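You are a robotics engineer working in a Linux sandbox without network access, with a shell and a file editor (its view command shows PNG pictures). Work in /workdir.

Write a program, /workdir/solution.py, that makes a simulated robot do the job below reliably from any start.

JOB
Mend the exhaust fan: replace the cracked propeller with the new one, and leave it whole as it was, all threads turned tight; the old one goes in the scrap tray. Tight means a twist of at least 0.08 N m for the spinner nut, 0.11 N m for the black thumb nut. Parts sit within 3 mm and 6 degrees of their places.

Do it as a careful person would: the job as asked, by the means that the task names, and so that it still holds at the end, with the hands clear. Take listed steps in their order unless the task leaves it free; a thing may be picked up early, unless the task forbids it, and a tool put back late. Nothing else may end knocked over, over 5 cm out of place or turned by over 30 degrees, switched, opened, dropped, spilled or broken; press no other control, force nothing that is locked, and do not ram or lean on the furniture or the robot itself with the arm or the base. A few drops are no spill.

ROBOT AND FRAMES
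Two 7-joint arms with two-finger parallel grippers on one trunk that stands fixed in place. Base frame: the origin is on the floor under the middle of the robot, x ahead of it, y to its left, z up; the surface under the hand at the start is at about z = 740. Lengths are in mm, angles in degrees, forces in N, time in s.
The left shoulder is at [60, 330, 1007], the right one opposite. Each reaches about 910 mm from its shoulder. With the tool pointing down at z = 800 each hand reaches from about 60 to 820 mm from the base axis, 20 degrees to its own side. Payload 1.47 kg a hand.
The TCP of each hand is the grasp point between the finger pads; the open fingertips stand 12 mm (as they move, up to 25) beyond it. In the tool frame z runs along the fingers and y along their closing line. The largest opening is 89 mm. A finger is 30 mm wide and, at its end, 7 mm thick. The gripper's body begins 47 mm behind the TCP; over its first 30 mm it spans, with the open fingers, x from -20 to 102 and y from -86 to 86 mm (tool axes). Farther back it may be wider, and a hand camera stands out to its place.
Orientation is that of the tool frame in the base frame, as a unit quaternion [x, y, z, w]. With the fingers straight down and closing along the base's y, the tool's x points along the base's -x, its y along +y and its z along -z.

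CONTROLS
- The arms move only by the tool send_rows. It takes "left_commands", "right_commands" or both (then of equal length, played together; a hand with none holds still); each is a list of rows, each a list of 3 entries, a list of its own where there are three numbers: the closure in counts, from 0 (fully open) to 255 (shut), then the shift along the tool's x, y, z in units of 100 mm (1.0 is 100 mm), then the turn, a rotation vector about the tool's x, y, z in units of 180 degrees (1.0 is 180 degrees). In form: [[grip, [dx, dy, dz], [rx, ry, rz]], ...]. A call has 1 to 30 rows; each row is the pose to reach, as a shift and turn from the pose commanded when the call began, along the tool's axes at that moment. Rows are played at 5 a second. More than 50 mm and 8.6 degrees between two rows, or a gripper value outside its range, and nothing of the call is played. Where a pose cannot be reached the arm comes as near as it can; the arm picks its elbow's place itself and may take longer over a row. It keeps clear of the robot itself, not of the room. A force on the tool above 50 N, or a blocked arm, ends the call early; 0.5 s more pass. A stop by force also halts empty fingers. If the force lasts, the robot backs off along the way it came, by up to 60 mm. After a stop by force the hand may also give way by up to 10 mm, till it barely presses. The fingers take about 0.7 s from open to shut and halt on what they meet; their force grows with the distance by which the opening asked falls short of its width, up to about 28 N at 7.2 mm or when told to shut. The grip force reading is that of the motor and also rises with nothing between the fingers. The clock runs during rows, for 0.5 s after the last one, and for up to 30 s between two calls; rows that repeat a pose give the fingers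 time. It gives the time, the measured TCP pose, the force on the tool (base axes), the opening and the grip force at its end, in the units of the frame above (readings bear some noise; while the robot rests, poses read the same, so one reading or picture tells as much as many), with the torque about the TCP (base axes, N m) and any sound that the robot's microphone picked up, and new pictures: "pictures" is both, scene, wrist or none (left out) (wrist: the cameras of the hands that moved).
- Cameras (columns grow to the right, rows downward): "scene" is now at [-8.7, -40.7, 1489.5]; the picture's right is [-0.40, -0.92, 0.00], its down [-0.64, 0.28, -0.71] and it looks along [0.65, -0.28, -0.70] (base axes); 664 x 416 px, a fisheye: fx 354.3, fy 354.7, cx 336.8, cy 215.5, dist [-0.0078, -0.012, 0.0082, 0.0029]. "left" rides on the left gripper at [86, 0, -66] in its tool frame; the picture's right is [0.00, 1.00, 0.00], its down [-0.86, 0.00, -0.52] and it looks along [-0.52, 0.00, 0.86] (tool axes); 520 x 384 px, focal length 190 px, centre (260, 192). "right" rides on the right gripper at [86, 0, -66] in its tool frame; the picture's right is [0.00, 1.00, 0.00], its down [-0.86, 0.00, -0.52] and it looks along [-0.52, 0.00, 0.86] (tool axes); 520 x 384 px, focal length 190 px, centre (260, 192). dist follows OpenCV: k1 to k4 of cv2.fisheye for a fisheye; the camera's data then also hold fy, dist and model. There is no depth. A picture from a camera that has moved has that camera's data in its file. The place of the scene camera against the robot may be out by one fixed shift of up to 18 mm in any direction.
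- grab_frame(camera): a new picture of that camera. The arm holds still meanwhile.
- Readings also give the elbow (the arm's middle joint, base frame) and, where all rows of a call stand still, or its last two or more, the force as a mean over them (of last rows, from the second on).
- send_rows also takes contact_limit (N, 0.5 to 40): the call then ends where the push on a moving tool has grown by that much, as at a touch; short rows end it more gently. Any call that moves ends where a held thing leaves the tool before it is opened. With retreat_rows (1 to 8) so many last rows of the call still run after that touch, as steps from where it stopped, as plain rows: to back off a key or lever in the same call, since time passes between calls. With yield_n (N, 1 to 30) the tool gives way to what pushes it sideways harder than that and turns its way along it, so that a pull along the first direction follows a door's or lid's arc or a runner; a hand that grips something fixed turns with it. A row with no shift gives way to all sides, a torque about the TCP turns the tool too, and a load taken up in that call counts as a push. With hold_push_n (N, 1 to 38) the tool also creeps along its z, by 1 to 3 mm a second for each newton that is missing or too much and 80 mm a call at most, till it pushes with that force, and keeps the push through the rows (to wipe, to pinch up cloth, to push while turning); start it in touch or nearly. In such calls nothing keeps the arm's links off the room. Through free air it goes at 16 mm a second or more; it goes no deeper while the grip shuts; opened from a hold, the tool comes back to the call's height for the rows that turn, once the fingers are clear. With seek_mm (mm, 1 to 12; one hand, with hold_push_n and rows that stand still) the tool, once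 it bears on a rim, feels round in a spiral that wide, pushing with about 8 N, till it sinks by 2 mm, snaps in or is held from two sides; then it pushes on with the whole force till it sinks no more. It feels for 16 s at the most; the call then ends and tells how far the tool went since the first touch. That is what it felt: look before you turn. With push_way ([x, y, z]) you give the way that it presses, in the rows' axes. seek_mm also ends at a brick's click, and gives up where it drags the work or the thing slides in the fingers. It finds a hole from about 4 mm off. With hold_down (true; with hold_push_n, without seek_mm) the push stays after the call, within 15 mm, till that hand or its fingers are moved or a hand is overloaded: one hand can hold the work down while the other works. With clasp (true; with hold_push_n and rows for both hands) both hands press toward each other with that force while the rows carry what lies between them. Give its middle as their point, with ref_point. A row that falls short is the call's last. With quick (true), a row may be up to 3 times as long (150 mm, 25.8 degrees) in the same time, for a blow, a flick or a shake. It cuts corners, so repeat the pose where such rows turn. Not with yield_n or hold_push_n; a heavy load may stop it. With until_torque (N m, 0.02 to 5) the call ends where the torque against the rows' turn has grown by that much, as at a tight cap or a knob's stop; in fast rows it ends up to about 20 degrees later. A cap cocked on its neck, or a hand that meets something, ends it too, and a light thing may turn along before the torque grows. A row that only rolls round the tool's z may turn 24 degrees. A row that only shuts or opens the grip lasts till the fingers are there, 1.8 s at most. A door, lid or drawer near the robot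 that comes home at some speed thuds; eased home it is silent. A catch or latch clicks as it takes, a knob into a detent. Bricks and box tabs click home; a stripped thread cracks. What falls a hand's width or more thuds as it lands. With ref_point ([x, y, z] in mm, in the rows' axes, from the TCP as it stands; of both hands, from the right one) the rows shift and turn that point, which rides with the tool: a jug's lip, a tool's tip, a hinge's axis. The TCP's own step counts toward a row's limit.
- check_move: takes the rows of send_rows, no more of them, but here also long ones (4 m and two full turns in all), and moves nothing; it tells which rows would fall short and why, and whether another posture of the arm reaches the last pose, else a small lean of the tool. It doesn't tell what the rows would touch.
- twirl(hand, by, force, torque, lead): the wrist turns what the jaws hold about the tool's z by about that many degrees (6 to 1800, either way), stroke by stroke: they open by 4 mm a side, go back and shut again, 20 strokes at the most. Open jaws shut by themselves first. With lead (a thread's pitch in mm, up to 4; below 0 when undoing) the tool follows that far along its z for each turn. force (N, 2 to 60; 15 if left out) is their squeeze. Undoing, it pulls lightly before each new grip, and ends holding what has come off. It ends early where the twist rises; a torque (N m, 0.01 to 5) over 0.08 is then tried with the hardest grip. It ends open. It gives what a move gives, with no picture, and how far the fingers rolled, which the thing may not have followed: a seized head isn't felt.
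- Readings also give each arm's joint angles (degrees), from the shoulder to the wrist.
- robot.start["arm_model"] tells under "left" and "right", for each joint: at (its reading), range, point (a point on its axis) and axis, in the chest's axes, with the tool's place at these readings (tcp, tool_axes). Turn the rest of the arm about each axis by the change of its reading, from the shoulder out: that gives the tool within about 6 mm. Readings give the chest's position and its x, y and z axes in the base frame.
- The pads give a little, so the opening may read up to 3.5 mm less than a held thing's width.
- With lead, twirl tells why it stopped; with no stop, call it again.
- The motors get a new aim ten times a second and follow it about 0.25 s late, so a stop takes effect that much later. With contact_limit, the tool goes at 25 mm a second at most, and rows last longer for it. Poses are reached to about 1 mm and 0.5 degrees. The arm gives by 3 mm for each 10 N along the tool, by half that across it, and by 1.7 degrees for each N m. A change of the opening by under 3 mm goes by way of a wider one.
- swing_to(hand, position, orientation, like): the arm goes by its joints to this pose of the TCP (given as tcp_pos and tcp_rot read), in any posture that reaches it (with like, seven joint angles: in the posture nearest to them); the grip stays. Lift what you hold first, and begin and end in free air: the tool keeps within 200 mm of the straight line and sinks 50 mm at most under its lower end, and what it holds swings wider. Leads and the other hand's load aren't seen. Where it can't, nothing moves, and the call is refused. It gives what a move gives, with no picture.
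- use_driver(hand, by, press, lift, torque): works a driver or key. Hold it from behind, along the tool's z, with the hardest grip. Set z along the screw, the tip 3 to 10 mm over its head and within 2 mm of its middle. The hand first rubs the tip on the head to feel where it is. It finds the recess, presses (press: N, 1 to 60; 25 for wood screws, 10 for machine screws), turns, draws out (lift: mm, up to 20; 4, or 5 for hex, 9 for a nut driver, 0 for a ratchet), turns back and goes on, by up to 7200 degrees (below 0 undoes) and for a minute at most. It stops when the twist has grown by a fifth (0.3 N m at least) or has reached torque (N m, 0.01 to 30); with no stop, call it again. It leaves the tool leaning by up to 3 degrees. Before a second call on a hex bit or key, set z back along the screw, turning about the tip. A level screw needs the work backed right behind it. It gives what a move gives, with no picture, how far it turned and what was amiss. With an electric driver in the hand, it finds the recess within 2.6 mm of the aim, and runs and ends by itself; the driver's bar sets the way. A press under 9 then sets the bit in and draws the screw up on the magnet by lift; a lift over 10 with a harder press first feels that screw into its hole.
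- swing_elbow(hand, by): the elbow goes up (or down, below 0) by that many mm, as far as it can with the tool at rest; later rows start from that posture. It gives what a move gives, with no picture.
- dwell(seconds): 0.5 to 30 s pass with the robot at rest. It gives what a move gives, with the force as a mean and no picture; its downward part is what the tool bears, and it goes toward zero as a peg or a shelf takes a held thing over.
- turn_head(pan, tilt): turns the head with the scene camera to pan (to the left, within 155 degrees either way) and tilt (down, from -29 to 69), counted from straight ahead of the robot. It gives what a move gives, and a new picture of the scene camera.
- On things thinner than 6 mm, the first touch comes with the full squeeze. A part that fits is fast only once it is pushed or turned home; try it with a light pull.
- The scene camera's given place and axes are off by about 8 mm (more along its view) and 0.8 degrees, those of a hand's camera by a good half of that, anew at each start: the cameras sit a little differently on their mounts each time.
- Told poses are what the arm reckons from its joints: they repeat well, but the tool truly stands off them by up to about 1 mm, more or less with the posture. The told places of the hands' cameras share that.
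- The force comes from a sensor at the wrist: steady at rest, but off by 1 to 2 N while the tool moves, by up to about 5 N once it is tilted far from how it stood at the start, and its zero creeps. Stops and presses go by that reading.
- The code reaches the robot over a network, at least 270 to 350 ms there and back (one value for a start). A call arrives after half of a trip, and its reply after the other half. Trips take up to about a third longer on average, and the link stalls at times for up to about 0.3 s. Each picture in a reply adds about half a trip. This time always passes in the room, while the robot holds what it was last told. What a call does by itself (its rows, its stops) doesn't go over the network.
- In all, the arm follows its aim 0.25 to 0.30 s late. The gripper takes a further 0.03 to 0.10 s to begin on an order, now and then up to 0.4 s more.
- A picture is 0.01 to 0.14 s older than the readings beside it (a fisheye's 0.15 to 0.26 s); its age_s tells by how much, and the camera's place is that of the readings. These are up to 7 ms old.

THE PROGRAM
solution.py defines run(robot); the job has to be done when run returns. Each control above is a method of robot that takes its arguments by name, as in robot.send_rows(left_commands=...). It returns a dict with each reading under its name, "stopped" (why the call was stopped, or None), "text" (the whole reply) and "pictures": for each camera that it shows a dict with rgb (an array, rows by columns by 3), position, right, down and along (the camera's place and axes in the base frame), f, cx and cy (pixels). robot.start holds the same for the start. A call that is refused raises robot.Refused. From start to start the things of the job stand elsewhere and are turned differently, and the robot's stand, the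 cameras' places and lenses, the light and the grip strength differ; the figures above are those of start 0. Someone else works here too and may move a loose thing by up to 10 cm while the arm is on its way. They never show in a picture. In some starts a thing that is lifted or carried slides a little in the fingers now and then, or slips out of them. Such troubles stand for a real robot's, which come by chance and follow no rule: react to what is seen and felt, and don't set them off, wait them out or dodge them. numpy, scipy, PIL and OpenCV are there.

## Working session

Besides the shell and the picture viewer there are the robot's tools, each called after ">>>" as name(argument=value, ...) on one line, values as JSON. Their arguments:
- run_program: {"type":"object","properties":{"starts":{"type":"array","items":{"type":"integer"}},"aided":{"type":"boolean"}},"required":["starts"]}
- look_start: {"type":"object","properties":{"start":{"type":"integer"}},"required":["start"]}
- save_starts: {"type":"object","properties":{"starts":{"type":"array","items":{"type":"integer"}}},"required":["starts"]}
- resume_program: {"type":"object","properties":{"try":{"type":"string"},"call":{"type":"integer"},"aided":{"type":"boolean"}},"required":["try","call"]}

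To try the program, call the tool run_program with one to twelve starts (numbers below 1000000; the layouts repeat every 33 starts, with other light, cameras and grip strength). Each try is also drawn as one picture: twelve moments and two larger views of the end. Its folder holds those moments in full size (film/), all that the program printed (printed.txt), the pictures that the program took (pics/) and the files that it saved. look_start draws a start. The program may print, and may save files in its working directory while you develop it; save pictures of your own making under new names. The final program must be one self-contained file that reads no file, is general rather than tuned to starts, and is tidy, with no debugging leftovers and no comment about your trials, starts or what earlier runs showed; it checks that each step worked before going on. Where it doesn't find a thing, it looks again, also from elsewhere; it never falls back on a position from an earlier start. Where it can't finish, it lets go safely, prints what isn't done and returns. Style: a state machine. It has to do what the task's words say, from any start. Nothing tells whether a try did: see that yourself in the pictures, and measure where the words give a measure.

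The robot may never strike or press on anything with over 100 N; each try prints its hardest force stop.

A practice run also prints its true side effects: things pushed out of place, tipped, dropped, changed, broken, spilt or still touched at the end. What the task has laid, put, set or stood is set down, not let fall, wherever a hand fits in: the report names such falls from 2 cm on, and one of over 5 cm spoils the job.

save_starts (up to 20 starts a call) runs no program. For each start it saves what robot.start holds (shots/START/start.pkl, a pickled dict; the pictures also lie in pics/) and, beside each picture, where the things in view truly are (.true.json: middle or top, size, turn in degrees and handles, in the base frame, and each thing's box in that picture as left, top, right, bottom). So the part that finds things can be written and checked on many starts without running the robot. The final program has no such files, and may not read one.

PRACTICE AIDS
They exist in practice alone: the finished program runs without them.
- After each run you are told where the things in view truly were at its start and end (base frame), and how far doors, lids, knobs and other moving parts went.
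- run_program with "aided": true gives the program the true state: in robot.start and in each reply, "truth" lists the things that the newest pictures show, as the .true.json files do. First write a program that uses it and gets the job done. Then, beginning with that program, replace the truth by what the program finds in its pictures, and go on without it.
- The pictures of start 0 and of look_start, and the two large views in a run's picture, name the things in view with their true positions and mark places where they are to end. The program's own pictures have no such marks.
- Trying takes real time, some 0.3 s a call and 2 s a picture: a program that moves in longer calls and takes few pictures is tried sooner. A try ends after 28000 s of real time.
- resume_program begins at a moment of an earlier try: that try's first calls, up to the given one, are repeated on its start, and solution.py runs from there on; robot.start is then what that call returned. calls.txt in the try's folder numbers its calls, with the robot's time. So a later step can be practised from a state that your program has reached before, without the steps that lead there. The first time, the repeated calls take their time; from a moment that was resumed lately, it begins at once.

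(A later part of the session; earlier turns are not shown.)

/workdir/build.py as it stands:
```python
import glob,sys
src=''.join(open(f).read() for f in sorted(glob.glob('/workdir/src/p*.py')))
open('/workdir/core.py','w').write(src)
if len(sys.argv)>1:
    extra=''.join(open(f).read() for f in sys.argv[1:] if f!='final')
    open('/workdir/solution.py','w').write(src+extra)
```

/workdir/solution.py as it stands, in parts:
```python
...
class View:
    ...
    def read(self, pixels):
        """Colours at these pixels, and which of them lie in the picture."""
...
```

```bash
cd /workdir && sed -n 401,800p src/p4_job.py
```

```text
    @staticmethod
    def push_home(arm):
        """Lower the entered part to its seat. False if it sticks on the way."""
        level = arm.hold.part.kind.seat + arm.hold.hang
        for attempt in range(4):
            if attempt > 1:
                arm.seek()
            arm.feel(level - 5, creep=10)
            if arm.pose.tip[2] < level + 2.5:
                return True
        return False

    @staticmethod
    def check_hold(arm, view):
        """See whether the part still sits in the fingers as it was taken."""
        hold, pose = arm.hold, arm.measured(arm.pose)
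        part, foot = hold.part, pose.tip - hold.hang * UP
        seen = fit_part(view, part.kind, foot, 12)
        if seen is not None and apart(seen, foot) > 3 and part.shifts < 2:
            part.shifts += 1
            raise Trouble(f"the {part.kind.name} has shifted in the fingers")
        tabs = part.kind is GUARD and fit_tabs(view, foot)
        if tabs:
            hold.twist += wrap(tabs.yaw - pose.yaw - hold.twist, 180)

    # ---- threads

    def turning_lean(self, arm, part):
        """The lean with which the arm can turn this nut on its seat."""
        tip = at(self.seat(part), OVER_FAN + 5)
        return next((lean for lean in (0.0, 22.0) if arm.reaches(Pose(tip, arm.facing(tip) + half_stroke(lean), lean))), 32.0)

    def nut_foot(self, part):
        """The foot point of a nut that is more or less screwed on."""
        return self.seat(part) + UP * part.kind.pitch * np.clip(part.undone, 0, THREAD_TURN) / 360

    def unscrew(self, arm, part):
        """From above a nut, undo it stroke by stroke and lift it off."""
        kind, facing, swing = part.kind, arm.facing(self.seat(part)), half_stroke(arm.pose.lean)
        arm.turn_freely(facing - swing, kind.open_grip)
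        free_force = arm.force[2]
        self.grasp(arm, kind, self.nut_foot(part), arm.pose)
        part.tight, part.undone = False, max(part.undone, 0.0)
        hang = arm.pose.tip[2] - self.nut_foot(part)[2]
        for _ in range(math.ceil((THREAD_TURN + 900) / (2 * swing))):
            part.undone += 2 * swing
            steps = arm.turning(Pose(self.nut_foot(part) + hang * UP, facing + swing, arm.pose.lean), SHUT)
            if part.undone < THREAD_TURN - 500:
                arm.play(steps)
            elif not arm.tugs(steps, free_force) and self.lift_off(arm, part, Spot(self.nut_foot(part))):
                return
            self.check_grip(arm, kind)
            arm.turn_freely(facing - swing, kind.open_grip)
            free_force = arm.force[2]
        raise Trouble(f"the {kind.name} does not come off")

    def start_thread(self, arm, part, free_force):
        """Turn the offered nut on with a light push, till it holds against a pull."""
        kind, sunk, swing = part.kind, arm.pose, half_stroke(arm.pose.lean)
        self.leave(arm, Place.FAN)
        part.undone = THREAD_TURN
        for press in np.linspace(0.7, 2.2, math.ceil(400 / swing)):
            goal = sunk.raised(-kind.pitch * swing / 180).turned_to(sunk.yaw - 2 * swing)
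            arm.pose = sunk.raised(-press)
            if arm.tugs(arm.turning(goal.raised(-press), SHUT, None if sunk.lean else 15.0), free_force):
                arm.pose = goal
                part.undone -= 2 * swing
                return
            self.check_grip(arm, kind)
            arm.move(goal.at_height(sunk.tip[2]), step=1.5)
            arm.turn_freely(sunk.yaw, kind.open_grip)
            free_force = arm.force[2]
            arm.set_grip(SHUT)
        raise Trouble(f"the {kind.name} does not take the thread")

    def run_down(self, arm, part):
        """Screw a started nut down stroke by stroke, and tighten it when the twist comes."""
        kind, swing = part.kind, half_stroke(arm.pose.lean)
        first = arm.facing(arm.pose.tip) + swing
        lowest = self.gripping(kind, self.seat(part), arm.pose).tip[2]
        snug = False
        while part.undone > -1200:
            arm.turn_freely(first, kind.open_grip)
            if snug and self.tighten(arm, part):
                break
            start, near = arm.pose, part.undone < 800
            goal = start.at_height(max(lowest, start.tip[2] - kind.pitch * swing / 180)).turned_to(first - 2 * swing)
            steps = arm.turning(goal, SHUT, 10.0 if near and not start.lean else None)
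            snug = arm.play(steps, until_torque=0.11 if near else 0.2)
            self.check_grip(arm, kind)
            part.undone -= start.yaw - arm.pose.yaw
            arm.pose = start.toward(goal, (start.yaw - arm.pose.yaw) / (start.yaw - goal.yaw))
        arm.set_grip(kind.open_grip)
        arm.move(arm.pose.raised(10), arm.pose.at_height(OVER_FAN + 8))
        if not -1200 < part.undone < 700:
            raise Trouble(f"the {kind.name} did not get tight at its seat")
        part.tight = True

    def tighten(self, arm, part):
        """Turn a nut on in short steps and read the twist at rest. True if it is well past tight, False if it runs free."""
        zero, wanted, twists = arm.twist, 1.7 * part.kind.tight, [0.0]
        arm.set_grip(SHUT)
        while len(twists) < 12 and min(twists[-2:]) < wanted:
            by = 2.0 if twists[-1] >= wanted else 6.0
            steps = arm.turning(arm.pose.turned_to(arm.pose.yaw - by), SHUT, 3.0)
            arm.play(steps + steps[-1:])
            self.check_grip(arm, part.kind)
            part.undone -= by
            twists.append(arm.twist - zero)
            if len(twists) > 4 and max(twists[-2:]) < 0.04:
                break
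        return min(twists[-2:]) > 1.3 * part.kind.tight

    def take_off_nut(self, part):
        if part.place is Place.FAN:
            arm = self.arm_for(self.seat(part))
            lean = self.turning_lean(arm, part)
            arm.grip = part.kind.open_grip
            self.hover(arm, lambda: Pose(at(self.seat(part), OVER_FAN + 5), arm.facing(self.seat(part)), lean))
            self.unscrew(arm, part)
            self.put_aside(arm)

    def put_on_nut(self, part):
        """Screw a nut on; one that was left half on is first taken off again."""
        if not part.tight:
            self.take_off_nut(part)
            arm = self.arm_for(self.seat(part), part.spot.point)
            self.pick(arm, part, self.turning_lean(arm, part))
            free_force = self.offer(arm, lambda: arm.facing(self.seat(part)), half_stroke(arm.pose.lean))
            self.start_thread(arm, part, free_force)
            self.run_down(arm, part)

    # ---- fallen parts

    def lean_range(self, arm, part):
        """The leans with which the arm can put this part aside."""
        return arm.lean_for([at(self.tray.point, OVER_FAN + 25)]) if part is self.old else LEANS[0], LEANS[-1]

    def grips_on(self, arm, part):
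        """Ways to take a part however it lies, as (cost, pose, line to come in on, the lean at which it is upright)."""
        kind, axis = part.kind, part.spot.axis
        mark, facing = part.spot.point + kind.mark * axis, arm.facing(part.spot.point)
        leans = self.lean_range(arm, part)
        first = facing if abs(axis[2]) > 0.99 else arm.nearest_yaw(mark, bearing(axis), 180)
        for yaw, lean in product(first + np.arange(-195, 196, 15), LEANS):
            middle, askew = (LEANS[0] + LEANS[-1]) / 2, abs(axis @ unit(yaw + 90)) > 0.12
            level = lean if askew else middle + wrap(lean - bearing((axis[2], axis @ unit(yaw))) - middle)
            if abs(yaw - facing) > 120 or not kind.pitch and (askew or abs(level) > 40):
                continue
            _, rotation = Pose(mark, yaw, lean).tool()
            if kind.pitch:
                normal, base = UP, mark + (2 + finger_dip(lean) - (kind.mark if axis[2] else kind.width / 2)) * UP
            else:
                normal, base = axis, mark + (kind.grasp + finger_dip(level) - kind.mark) * axis + rotation.apply([(level - lean) / 4, 0, 0])
            left = 90 if askew else abs(level - np.clip(level, *leans))
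            cost = max(left - 25, 0) + 0.05 * abs(level) if kind.pitch else 2 * left + 0.6 * abs(level)
            cost += 0.15 * abs(lean) + 0.04 * abs(yaw - facing)
            cost += 25 * sum(apart(tip, base) < 15 and abs(turn - yaw) + abs(slope - lean) < 25 for tip, turn, slope in self.failed_grips)
            for rise, shift, line in product((0, 2.5, 5)[:2 + bool(kind.pitch)], (0, -7, 7), [UP] + [-rotation.apply(UP)] * (lean != 0)):
                pose = Pose(base + rise * normal + shift * np.cross(unit(yaw + 90), normal), yaw, lean)
                yield cost + 2 * rise + 0.7 * abs(shift) + 8 * (line is not UP), pose, line, level

    def best_grip(self, part):
        """The arm and the cheapest of its grips for which there is room and reach; failing that, a tight one."""
        arms = sorted(self.arms, key=lambda arm: apart(arm.shoulder, part.spot.point))
        arms = [self.nearest_arm(self.tray.point)] if part is self.old else arms
        opening, beyond = part.kind.width + 11, set()
        for least, arm in product((0, -3), arms):
            for _, pose, line, level in sorted(self.grips_on(arm, part), key=lambda grip: grip[0]):
                path = [pose.at_height(z, line) for z in np.linspace(OVER_FAN + 7, pose.tip[2], 14)]
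                key = (arm, pose.yaw, pose.lean, line is UP)
                if key in beyond or any(self.room(part, step.hull(opening)) < least for step in path[::-1]):
                    continue
                if arm.reaches(path[0]) and arm.reaches(pose) and self.ready(arm).manages(self.route(arm, path[0])[::-3][::-1] + path[3::5]):
                    return arm, pose, line, level
                beyond.add(key)
        raise Trouble(f"no hand gets at the {part.kind.name}")

    def fetch(self, part):
        """Take a fallen part as it lies, turn it as far toward the upright as the wrist goes and put it aside."""
        kind = part.kind
        arm, pose, line, level = self.best_grip(part)
        start, lean = pose.at_height(OVER_FAN + 7, line), float(np.clip(level, *self.lean_range(arm, part)))
        arm.grip = kind.open_grip
        arm.move(*self.route(arm, start))
        arm.feel(pose.tip[2], creep=5, line=line)
        if np.linalg.norm(arm.pose.tip - pose.tip) < 4.5:
            arm.set_grip(SHUT)
        if arm.grip != SHUT or arm.opening < kind.least_opening or arm.feel(start.tip[2], creep=0, limit=5, line=line):
            self.failed_grips.append((pose.tip, pose.yaw, pose.lean))
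            arm.set_grip(kind.open_grip)
            arm.move(start, step=8)
            raise Trouble(f"the {kind.name} could not be lifted")
        arm.hold, part.place = Hold(part, kind.grasp + 6, part.spot.yaw - pose.yaw, lean, level - lean), Place.HAND
        arm.move(replace(start.at_height(OVER_FAN + arm.hold.hang), lean=lean), may_fall_short=True)
        self.put_aside(arm, Place.LOST)
        arm.park()

    def stands_free(self, part):
        """Whether a part stands upright on the open table."""
        kind, foot = part.kind, part.spot.point
        if not part.spot.upright or foot[2] > TABLE_Z + 1 or off_plate(self.fan, foot) < max(kind.span, 90):
            return False
        return any(self.room(part, self.gripping(kind, foot, Pose(foot, yaw)).hull(kind.width + 11)) >= 0 for yaw in range(0, 360, 45))

    def retrieve(self, part):
        """Find a fallen part and handle it till it stands upright on the open table, or lies in the tray."""
        for _ in range(6):
            seen = self.search(self.arm_for(self.tray.point if part is self.old else part.spot.point), part)
            propeller_in_way = part is self.spinner and Place.FAN in (self.old.place, self.new.place)
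            if propeller_in_way and (not seen or self.in_duct(part.spot.point)):
                self.clear_duct()
            elif not seen:
                raise Trouble(f"the {part.kind.name} is nowhere to be seen")
            elif self.stands_free(part):
                part.place = Place.TABLE
            else:
                self.fetch(part)
            if part.place is not Place.LOST:
                return
        raise Trouble(f"the {part.kind.name} does not come upright")

    def clear_duct(self):
        """Take the propeller off its shaft, to get at what lies under it."""
        if self.old.place is Place.FAN:
            self.scrap()
        else:
            arm = self.arm_for(self.fan.point)
            self.take_off(arm, self.new, arm.lean_for([at(self.fan.point, OVER_FAN + 25)]), lambda: arm.facing(self.fan.point))
            self.put_aside(arm)

    # ---- the states

    def survey(self):
        for arm in self.arms:
            arm.park()
        for pan, tilt in ((-8, 52), (-30, 45), (15, 45)):
            view = self.scene(pan, tilt)
            rough = spot_fan(view, WORK_AREA, 420)
            if rough:
                break
        else:
            raise Trouble("the fan is nowhere to be seen")
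        self.fan = rough
        views = self.calibrate(self.left)
        shift = self.fan.point - rough.point
        if np.linalg.norm(shift) < 40:
            self.scene_shift, view.position = self.scene_shift + shift, view.position + shift
        along, across = (sum(nut_share(seen, stud) for seen in views for stud in studs(Spot(self.fan.point, self.fan.yaw + turn)))
                         for turn in (0, 90))
        if max(along, across) < 1.5:
            raise Trouble("no thumb nuts show on the fan")
        self.fan.yaw += 90 * (across > along)
        self.overview, self.tray = view, spot_tray(view, WORK_AREA, 480, 0.3)
        propeller = spot_part(view, NEW, WORK_AREA, 480)
        self.new.spot = None if propeller is None else Spot(propeller)
        return State.NUTS_OFF

    def nuts_off(self):
        for nut in self.nuts:
            self.take_off_nut(nut)
        return State.GUARD_OFF

    def guard_off(self):
        if self.guard.place is Place.FAN:
            arm = self.arm_for(self.fan.point)
            lean = arm.lean_for([at(self.fan.point, OVER_FAN + 25)], 45)
            self.take_off(arm, self.guard, lean, lambda: arm.nearest_yaw(self.fan.point, self.fan.yaw - 90, 180))
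            self.put_aside(arm)
        return State.SPINNER_OFF

    def spinner_off(self):
        if self.blades is None:
            arm = self.arm_for(self.fan.point)
            view = self.hover(arm, lambda: arm.viewpoint(self.fan.point, 200, slant=8))
            self.blades = blade_yaw(view, OLD, self.seat(self.old)) - self.fan.yaw
        self.take_off_nut(self.spinner)
        return State.SCRAP

    def scrap(self):
        if self.old.place is Place.TRAY:
            return State.PROPELLER_ON
        arm = self.arm_for(self.tray.point if self.tray else self.right.shoulder)
        self.locate_tray(arm)
        points = [self.tray.point] + [self.fan.point] * (self.old.place is Place.FAN)
        lean = arm.lean_for([at(point, OVER_FAN + 25) for point in points])
        if self.old.place is Place.FAN:
            self.take_off(arm, self.old, lean, lambda: arm.facing(self.fan.point))
        else:
            self.pick(arm, self.old, lean)
        self.discard(arm)
        return State.PROPELLER_ON

    def propeller_on(self):
        def yaw_for():
            return arm.nearest_yaw(self.fan.point, self.fan.yaw + self.blades - arm.hold.twist, 90)

        def yaws_for(spot):
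            yaw = arm.nearest_yaw(spot.point, spot.yaw - self.fan.yaw - self.blades + arm.facing(self.fan.point), 90)
            return [yaw, yaw - 90, yaw + 90]

        arm = self.arm_for(self.new.spot.point if self.new.spot else self.right.shoulder)
        self.pick(arm, self.new, arm.lean_for([at(self.fan.point, OVER_FAN + 25)]), yaws_for)
        self.offer(arm, yaw_for)
        self.let_go(arm, Place.FAN)
        return State.SPINNER_ON

    def spinner_on(self):
        self.put_on_nut(self.spinner)
        return State.GUARD_ON

    def guard_on(self):
        def yaws_for(spot):
            yaw = spot.yaw - self.fan.yaw + arm.nearest_yaw(self.fan.point, self.fan.yaw - 90, 180)
            return [arm.nearest_yaw(spot.point, yaw + flip, 360) for flip in (0, 180)]

        arm = self.arm_for(self.fan.point, self.guard.spot.point)
        self.pick(arm, self.guard, arm.lean_for([at(self.fan.point, OVER_FAN + 25)], 45), yaws_for)
        self.offer(arm, lambda: arm.nearest_yaw(self.fan.point, self.fan.yaw - arm.hold.twist, 180))
        self.let_go(arm, Place.FAN)
        return State.NUTS_ON

    def nuts_on(self):
        for nut in self.nuts:
            self.put_on_nut(nut)
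        return State.INSPECT

    def inspect(self):
        arm = self.arm_for(self.fan.point)
        view = self.hover(arm, lambda: arm.viewpoint(self.fan.point, 230, arm.nearest_yaw(self.fan.point, self.fan.yaw - 90, 180)))
        arm.park()
        knob = fit_part(view, GUARD, self.seat(self.guard))
        if knob is None or apart(knob, self.fan.point) > 3:
            raise Trouble("the guard does not show at its place")
        if min(nut_share(view, stud) for stud in studs(self.fan)) < 0.5:
            raise Trouble("a thumb nut does not show on its stud")
        if view.share(blue, self.seat(self.new) + BLADE_HEIGHT * UP + 55 * CIRCLE) < 0.05:
            raise Trouble("the new propeller does not show under the guard")
        return State.DONE

    def recover(self):
        """Empty the hands and bring back what has been dropped; then the interrupted state starts again."""
        for arm in self.arms:
            self.empty(arm)
        for part in sorted(self.parts, key=lambda part: -part.kind.span):
            if part.place is Place.LOST:
                self.retrieve(part)
        for arm in self.arms:
            arm.park()
        return State.PROPELLER_ON if self.task is State.SPINNER_ON and self.new.place is not Place.FAN else self.task

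    def empty(self, arm):
        """Put a held part aside; otherwise open the fingers from whatever they may be shut on."""
        if arm.hold:
            over_fan = off_plate(self.fan, arm.pose.tip) < arm.hold.part.kind.span + 30
            clear = arm.hold.hang + (OVER_FAN if over_fan else OVER_TABLE)
            arm.move(arm.pose.at_height(max(arm.pose.tip[2], clear)), step=15, may_fall_short=True)
            self.put_aside(arm)
        elif not arm.parked:
            arm.set_grip(min(arm.grip, grip_for(max(arm.opening, NUT.width) + 11)))

    def abandon(self):
        """Let go safely, clear the hands away and tell what is left to do."""
        for arm in self.arms:
            for release in (self.empty, self.lower, Arm.park):
                with suppress(Trouble, self.robot.Refused):
                    release(arm)
        states = list(State)
        print("Not done:", "; ".join(state.value for state in states[states.index(self.task):states.index(State.DONE)]))
        self.task = State.ABANDON
        return State.DONE

    def lower(self, arm):
        """Set a held part down on whatever is under it."""
        if arm.hold:
            arm.feel(TABLE_Z + arm.hold.hang - 14, creep=70)
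            self.let_go(arm, Place.LOST)

    def step(self, state):
        """Carry out one state and give the next."""
        if state not in (State.RECOVER, State.ABANDON):
            self.task = state
        try:
            return getattr(self, state.name.lower())()
        except (Trouble, self.robot.Refused) as trouble:
            print(f"Setback, trying to {state.value}: {trouble}")
            self.setbacks[self.task] += 1
            return State.RECOVER if self.setbacks[self.task] <= MOST_SETBACKS else State.ABANDON


def run(robot):
    job, state = Job(robot), State.SURVEY
    while state is not State.DONE:
        state = job.step(state)
    if job.task is State.INSPECT:
        print("The fan is mended.")
```

```bash
cd /workdir && cat devlog.py ex11.py lg.sh tl.sh t33.py t34.py ed1.py
```

```text
# ===== development logging (not part of the final program)
import pickle, sys, traceback, time as _time
_LOG = open('log.txt', 'w')
_N = {'calls': 0, 'clock': 0.0}
def L(*a):
    print(f"{_N['calls']:4d} {_N['clock']:6.1f}", *a, file=_LOG); _LOG.flush()
def _r(x, n=1):
    if isinstance(x, Spot): return f"({_r(x.point, n)} {_r(x.yaw)}" + ('' if x.upright else ' ax' + _r(x.axis, 2)) + ')'
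    if isinstance(x, Pose): return f"<{_r(x.tip, n)} {x.yaw:.1f} {x.lean:.0f}>"
    if isinstance(x, np.ndarray): return '[' + ' '.join(f'{v:.{n}f}' for v in x.ravel()) + ']'
    if isinstance(x, (Kind,)): return x.name
    if isinstance(x, Part): return x.kind.name + ('' if x.stud is None else str(x.stud))
    if isinstance(x, Arm): return x.name
    if isinstance(x, float): return f'{x:.2f}'
    if isinstance(x, (tuple, list)): return '(' + ','.join(_r(v, n) for v in x[:4]) + ')'
    if isinstance(x, View): return 'view'
    if callable(x): return 'f'
    return str(x)
_SHORT = {'black thumb nut': 'nut', 'small wire guard': 'guard', 'spinner nut': 'spin', 'cracked propeller': 'old', 'new propeller': 'new', 'exhaust fan': 'fan', 'scrap': 'tray'}
class _Robot:
    def __init__(s, r): s._r = r; s.start = r.start; s.Refused = r.Refused
    def __getattr__(s, name):
        f = getattr(s._r, name)
        def g(**kw):
            _N['calls'] += 1
            try: r = f(**kw)
            except s.Refused as e:
                L('REFUSED', name, e); raise
            _N['clock'] = r.get('clock', _N['clock'])
            if r.get('pictures') and r.get('truth'):
                L('    truth', '; '.join(f"{_SHORT.get(t['name'], t['name'])} {' '.join('%g' % v for v in t.get('centre', t.get('top')))} y{t.get('yaw')}" + (f" TILT{t['tilt']}" if t.get('tilt') else '') for t in r['truth'] if t['name'] in _SHORT))
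            if name == 'check_move': L(name, r['text'][:150].replace('\n', ' '))
            elif name != 'send_rows': L(name, [l for l in r['text'].split('\n') if not l.startswith(('clock', 'left_', 'right_', 'chest', 'head'))][:2] if name != 'turn_head' else '')
            return r
        return g
_play = Arm.play
def _logged_play(s, steps, may_fall_short=False, **o):
    if len(steps) > 30: return _play(s, steps, may_fall_short, **o)
    who = sys._getframe(1).f_code.co_name
    if who == '_dropping_play': who = sys._getframe(2).f_code.co_name
    try: return _play(s, steps, may_fall_short, **o)
    finally:
        r, h = s.reply, s.name
        extra = [l for l in r['text'].split('\n') if not l.startswith(('clock', 'left_', 'right_', 'chest', 'head', 'pict')) and 'joints allow' not in l]
        m = s.measured(steps[-1][1])
        L(f"  {who} {h[0]} n{len(steps)} {_r(m)} e{_r(m.tip - steps[-1][1].tip)} F{_r(np.array(r[h + '_wrist_force']))} Tz{s.twist:.3f} w{s.opening} J1/7={r[h + '_joint angles'][0]:.0f}/{r[h + '_joint angles'][6]:.0f}", str(extra).replace('; the commanded pose is now the measured one', '') if extra else '')
Arm.play = _logged_play
_VIEWS = {}
_look = Arm.look
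def _logged_look(s, *p):
    v = _look(s, *p)
    _VIEWS[_N['calls']] = dict(arm=s.name, position=v.position, axes=v.axes, told=(v.told_position, v.told_axes), grey=v.grey, pose=(s.pose.tip, s.pose.yaw, s.pose.lean), tcp=(s.position, s.rotation.as_quat()), truth=s.reply.get('truth'), hold=s.hold and (s.hold.part.kind.name, s.hold.hang, s.hold.twist))
    pickle.dump(_VIEWS, open('views.pkl', 'wb'))
    return v
Arm.look = _logged_look
def _wrap_fn(name):
    f = globals()[name]
    def g(*a, **k):
        r = f(*a, **k); L(f"    {name}({', '.join(_r(x) for x in a[1:])}) -> {_r(r, 2)}"); return r
    globals()[name] = g
for _n in ('find_fan', 'find_part', 'fit_tray', 'nut_share', 'calibrate', 'find_tray', 'spot_tray', 'free_place', 'blade_yaw', 'fit_tabs'): _wrap_fn(_n)
_fit_part = fit_part
def fit_part(view, kind, foot, *a):
    r = _fit_part(view, kind, foot, *a)
    who = sys._getframe(1).f_code.co_name
    if who not in ('<listcomp>', 'find_part'): L(f"    fit_part[{who}]({kind.name}, {_r(foot)}) -> {None if r is None else _r((r - foot)[:2], 2)}")
    return r
_share = View.share
def _logged_share(s, colour, points):
    r = _share(s, colour, points)
    if colour is blue: L('    blue', _r(r))
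    return r
View.share = _logged_share
def _wrap_m(name):
    f = getattr(Job, name)
    def g(s, *a, **k):
        L(f"{name.upper()} {' '.join(_r(x) for x in a)}")
        try:
            r = f(s, *a, **k)
            if name in ('best_grip', 'search'): L('   ->', _r(r))
            return r
        except Exception as e:
            if not getattr(e, 'seen', False):
                e.seen = True; L('TROUBLE', name, repr(e))
                if not isinstance(e, Trouble): L(traceback.format_exc())
            raise
    setattr(Job, name, g)
for _n in list(Job.__dict__):
    if _n in ('survey', 'nuts_off', 'guard_off', 'spinner_off', 'scrap', 'propeller_on', 'spinner_on', 'guard_on', 'nuts_on', 'inspect', 'unscrew', 'pick', 'set_down', 'offer', 'start_thread', 'run_down', 'grasp', 'search', 'measure', 'fetch', 'best_grip', 'clear_duct', 'discard', 'recover', 'retrieve', 'abandon', 'tighten', 'take_off'): _wrap_m(_n)
_run = run
def run(robot):
    try: _run(_Robot(robot))
    except Exception as e: L(traceback.format_exc()); print('CRASH', repr(e)[:200])
    print('calls', _N['calls'], 'clock', _N['clock'])

# ===== experiment: parts are dropped at random moments while they are carried (practice only)
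import random
_DROP = {'rnd': None, 'left': 5, 'done': Counter()}
_play2 = Arm.play
def _dropping_play(s, steps, may_fall_short=False, **o):
    rnd, job = _DROP['rnd'], _DROP.get('job')
    if s.hold and job and _DROP['left'] and len(steps) <= 30 and not _DROP['done'][id(s.hold.part), job.task] and 'hold_push_n' not in o:
        kind = s.hold.part.kind
        for i, (g, p) in enumerate(steps[:22]):
            prev = steps[i - 1][1] if i else s.pose
            moving = np.linalg.norm(p.tip - prev.tip)
            foot = p.tip[2] - s.hold.hang
            near = off_plate(job.fan, p.tip) < kind.span + 40
            free = foot > kind.entry + 3 if off_plate(job.fan, p.tip) < 0 else foot > 750
            if free and g == SHUT and p.tip[2] > prev.tip[2] - 6 and rnd.random() < moving * (PNEAR if near else PFAR):
                tail = [st[1] for st in steps[i:i + 3]]; tail += tail[-1:] * (3 - len(tail))
                steps = steps[:i] + [(kind.open_grip, q) for q in tail] + [(SHUT, tail[-1])] * 4
                _DROP['left'] -= 1; _DROP['done'][id(s.hold.part), job.task] += 1
                L('DROPPED', kind.name, _r(turned(p.tip - at(job.fan.point, 0), -job.fan.yaw - 45)), p.lean)
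                o = {}
                break
    return _play2(s, steps, may_fall_short, **o)
PNEAR, PFAR = 0.004, 0.0006
Arm.play = _dropping_play
_init = Job.__init__
def _init2(s, robot):
    _init(s, robot); _DROP['job'] = s
    _DROP['rnd'] = random.Random(int(abs(robot.start['left_tcp_pos'][0] * 1000 + robot.start['right_tcp_pos'][1] * 77)) + 1)
    _DROP['left'] = 6
Job.__init__ = _init2
#!/bin/bash
# lg.sh run from to [t]  -> log lines of calls from..to
f=runs/$1/log.txt
if [ "$4" = t ]; then cat $f; else grep -v "    truth" $f; fi | awk -v a=$2 -v b=$3 '$1+0>=a && $1+0<=b' | sed -e 's/the force on the tool changed by as much as was asked/CONTACT/; s/the torque grew by the amount asked/TORQUE/; s/ ([a-z]* hand)//; s/stopped in row/row/; s/; the commanded pose is now the measured one//' | sed -e "s/'stops so far[^']*',\? \?//; s/; the commanded pose now lies.*//; s/ \[\]$//" | cut -c1-${W:-210}
#!/bin/bash
# tl.sh run from to name -> log with truth for one name only
W=400 ./lg.sh $1 $2 $3 t | python3 -c "
import sys,re
n='$4'.split(',')
last=None
for l in sys.stdin:
    l=l.rstrip()
    if '    truth' in l:
        h,t=l.split('truth'); s='; '.join(x.strip() for x in t.split(';') if x.strip().split(' ')[0] in n)
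        if s!=last: print(h+'T '+s)
        last=s
    elif not re.search('free_place|turn_head|swing_to',l): print(re.sub(r' J1/7=\S+| e\[.*?\]','',l)[:${W:-170}])
"
from pk import *
import sys,time,collections,itertools
CH={'thumb nut':6,'spinner nut':8,'guard':15,'cracked propeller':13,'new propeller':13}
n=0;bad=0;used=[]
for i,s in enumerate(get('D')):
    kind=s['kind']
    if len(sys.argv)>1 and sys.argv[1] not in kind.name: continue
    views=[live(v) for v in s['views']]; sp=None; n+=1
    for j in range(1,len(views)):
        sp=first_of(find_part([o,views[j]],kind,s['guess'],r,s['twins']) for r in (40,150) for o in views[:j])
        if sp: break
    h=f"{i} {s['run']} {kind.name[:6]} rel {np.round(turned(s['p']-at(s['fan'].point,0),-s['fan'].yaw-45))} tilt {s['truth'].get('tilt',0)} views {j+1}/{len(views)}"
    if sp is None: print(h,'NONE'); bad+=1; continue
    used.append(j+1)
    e=sp.point+CH[kind.name]*sp.axis-s['p']; tl=math.degrees(math.acos(sp.axis[2]))
    if np.linalg.norm(e)>3 or j>2: print(h,'->',round(tl),'err',np.round(e,1))
print(n,'bad',bad,'mean views',np.mean(used))
from pk import *
import sys
D=get('D'); ims=[]
for i in map(int,sys.argv[1:]):
    s=D[i]; kind=s['kind']; row=[]
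    for v in s['views'][:4]:
        v=live(v); half=int(1.3*190*max(kind.span,22)/np.linalg.norm(v.position-s['p']))+6
        im=cv2.resize(crop(v,s['p'],half,1),(140,140),interpolation=cv2.INTER_CUBIC); cv2.putText(im,str(i),(4,16),0,0.55,(0,0,255),2); row.append(im)
        if kind.pitch:
            o=[]
            for z in (740,810):
                f=spot_part(v,kind,at(s['guess'],z),150,s['twins']); 
                o.append(None if f is None else round(apart(f,v.behind(s['p'],z+kind.mark))))
            axes=[UP,-UP]+list(unit(np.arange(0.,360,12)))
            m=[x[0] for x in match_part(v,kind,s['p'],3,axes)]
            print(i,'spot miss',o,'match up %.2f down %.2f lying %.2f'%(m[0],m[1],max(m[2:])))
    ims+=row+[row[0]*0]*(4-len(row))
sheet(ims,8)
def edit(f, *pairs):
    s=open(f).read()
    for old,new in pairs:
        if isinstance(old,tuple):
            a=s.index(old[0]); b=s.index(old[1],a); s=s[:a]+new+s[b:]
        else:
            assert s.count(old)==1,(s.count(old),old); s=s.replace(old,new)
    open(f,'w').write(s)
```

```bash
cd /workdir && python3 build.py final && python3 -m pyflakes solution.py 2>&1 | head; python3 -c "import ast;ast.parse(open('solution.py').read())" && wc -l solution.py && tail -8 solution.py
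```

```text
python3.13: No module named pyflakes
1817 solution.py


def run(robot):
    job, state = Job(robot), State.SURVEY
    while state is not State.DONE:
        state = job.step(state)
    if job.task is State.INSPECT:
        print("The fan is mended.")
```

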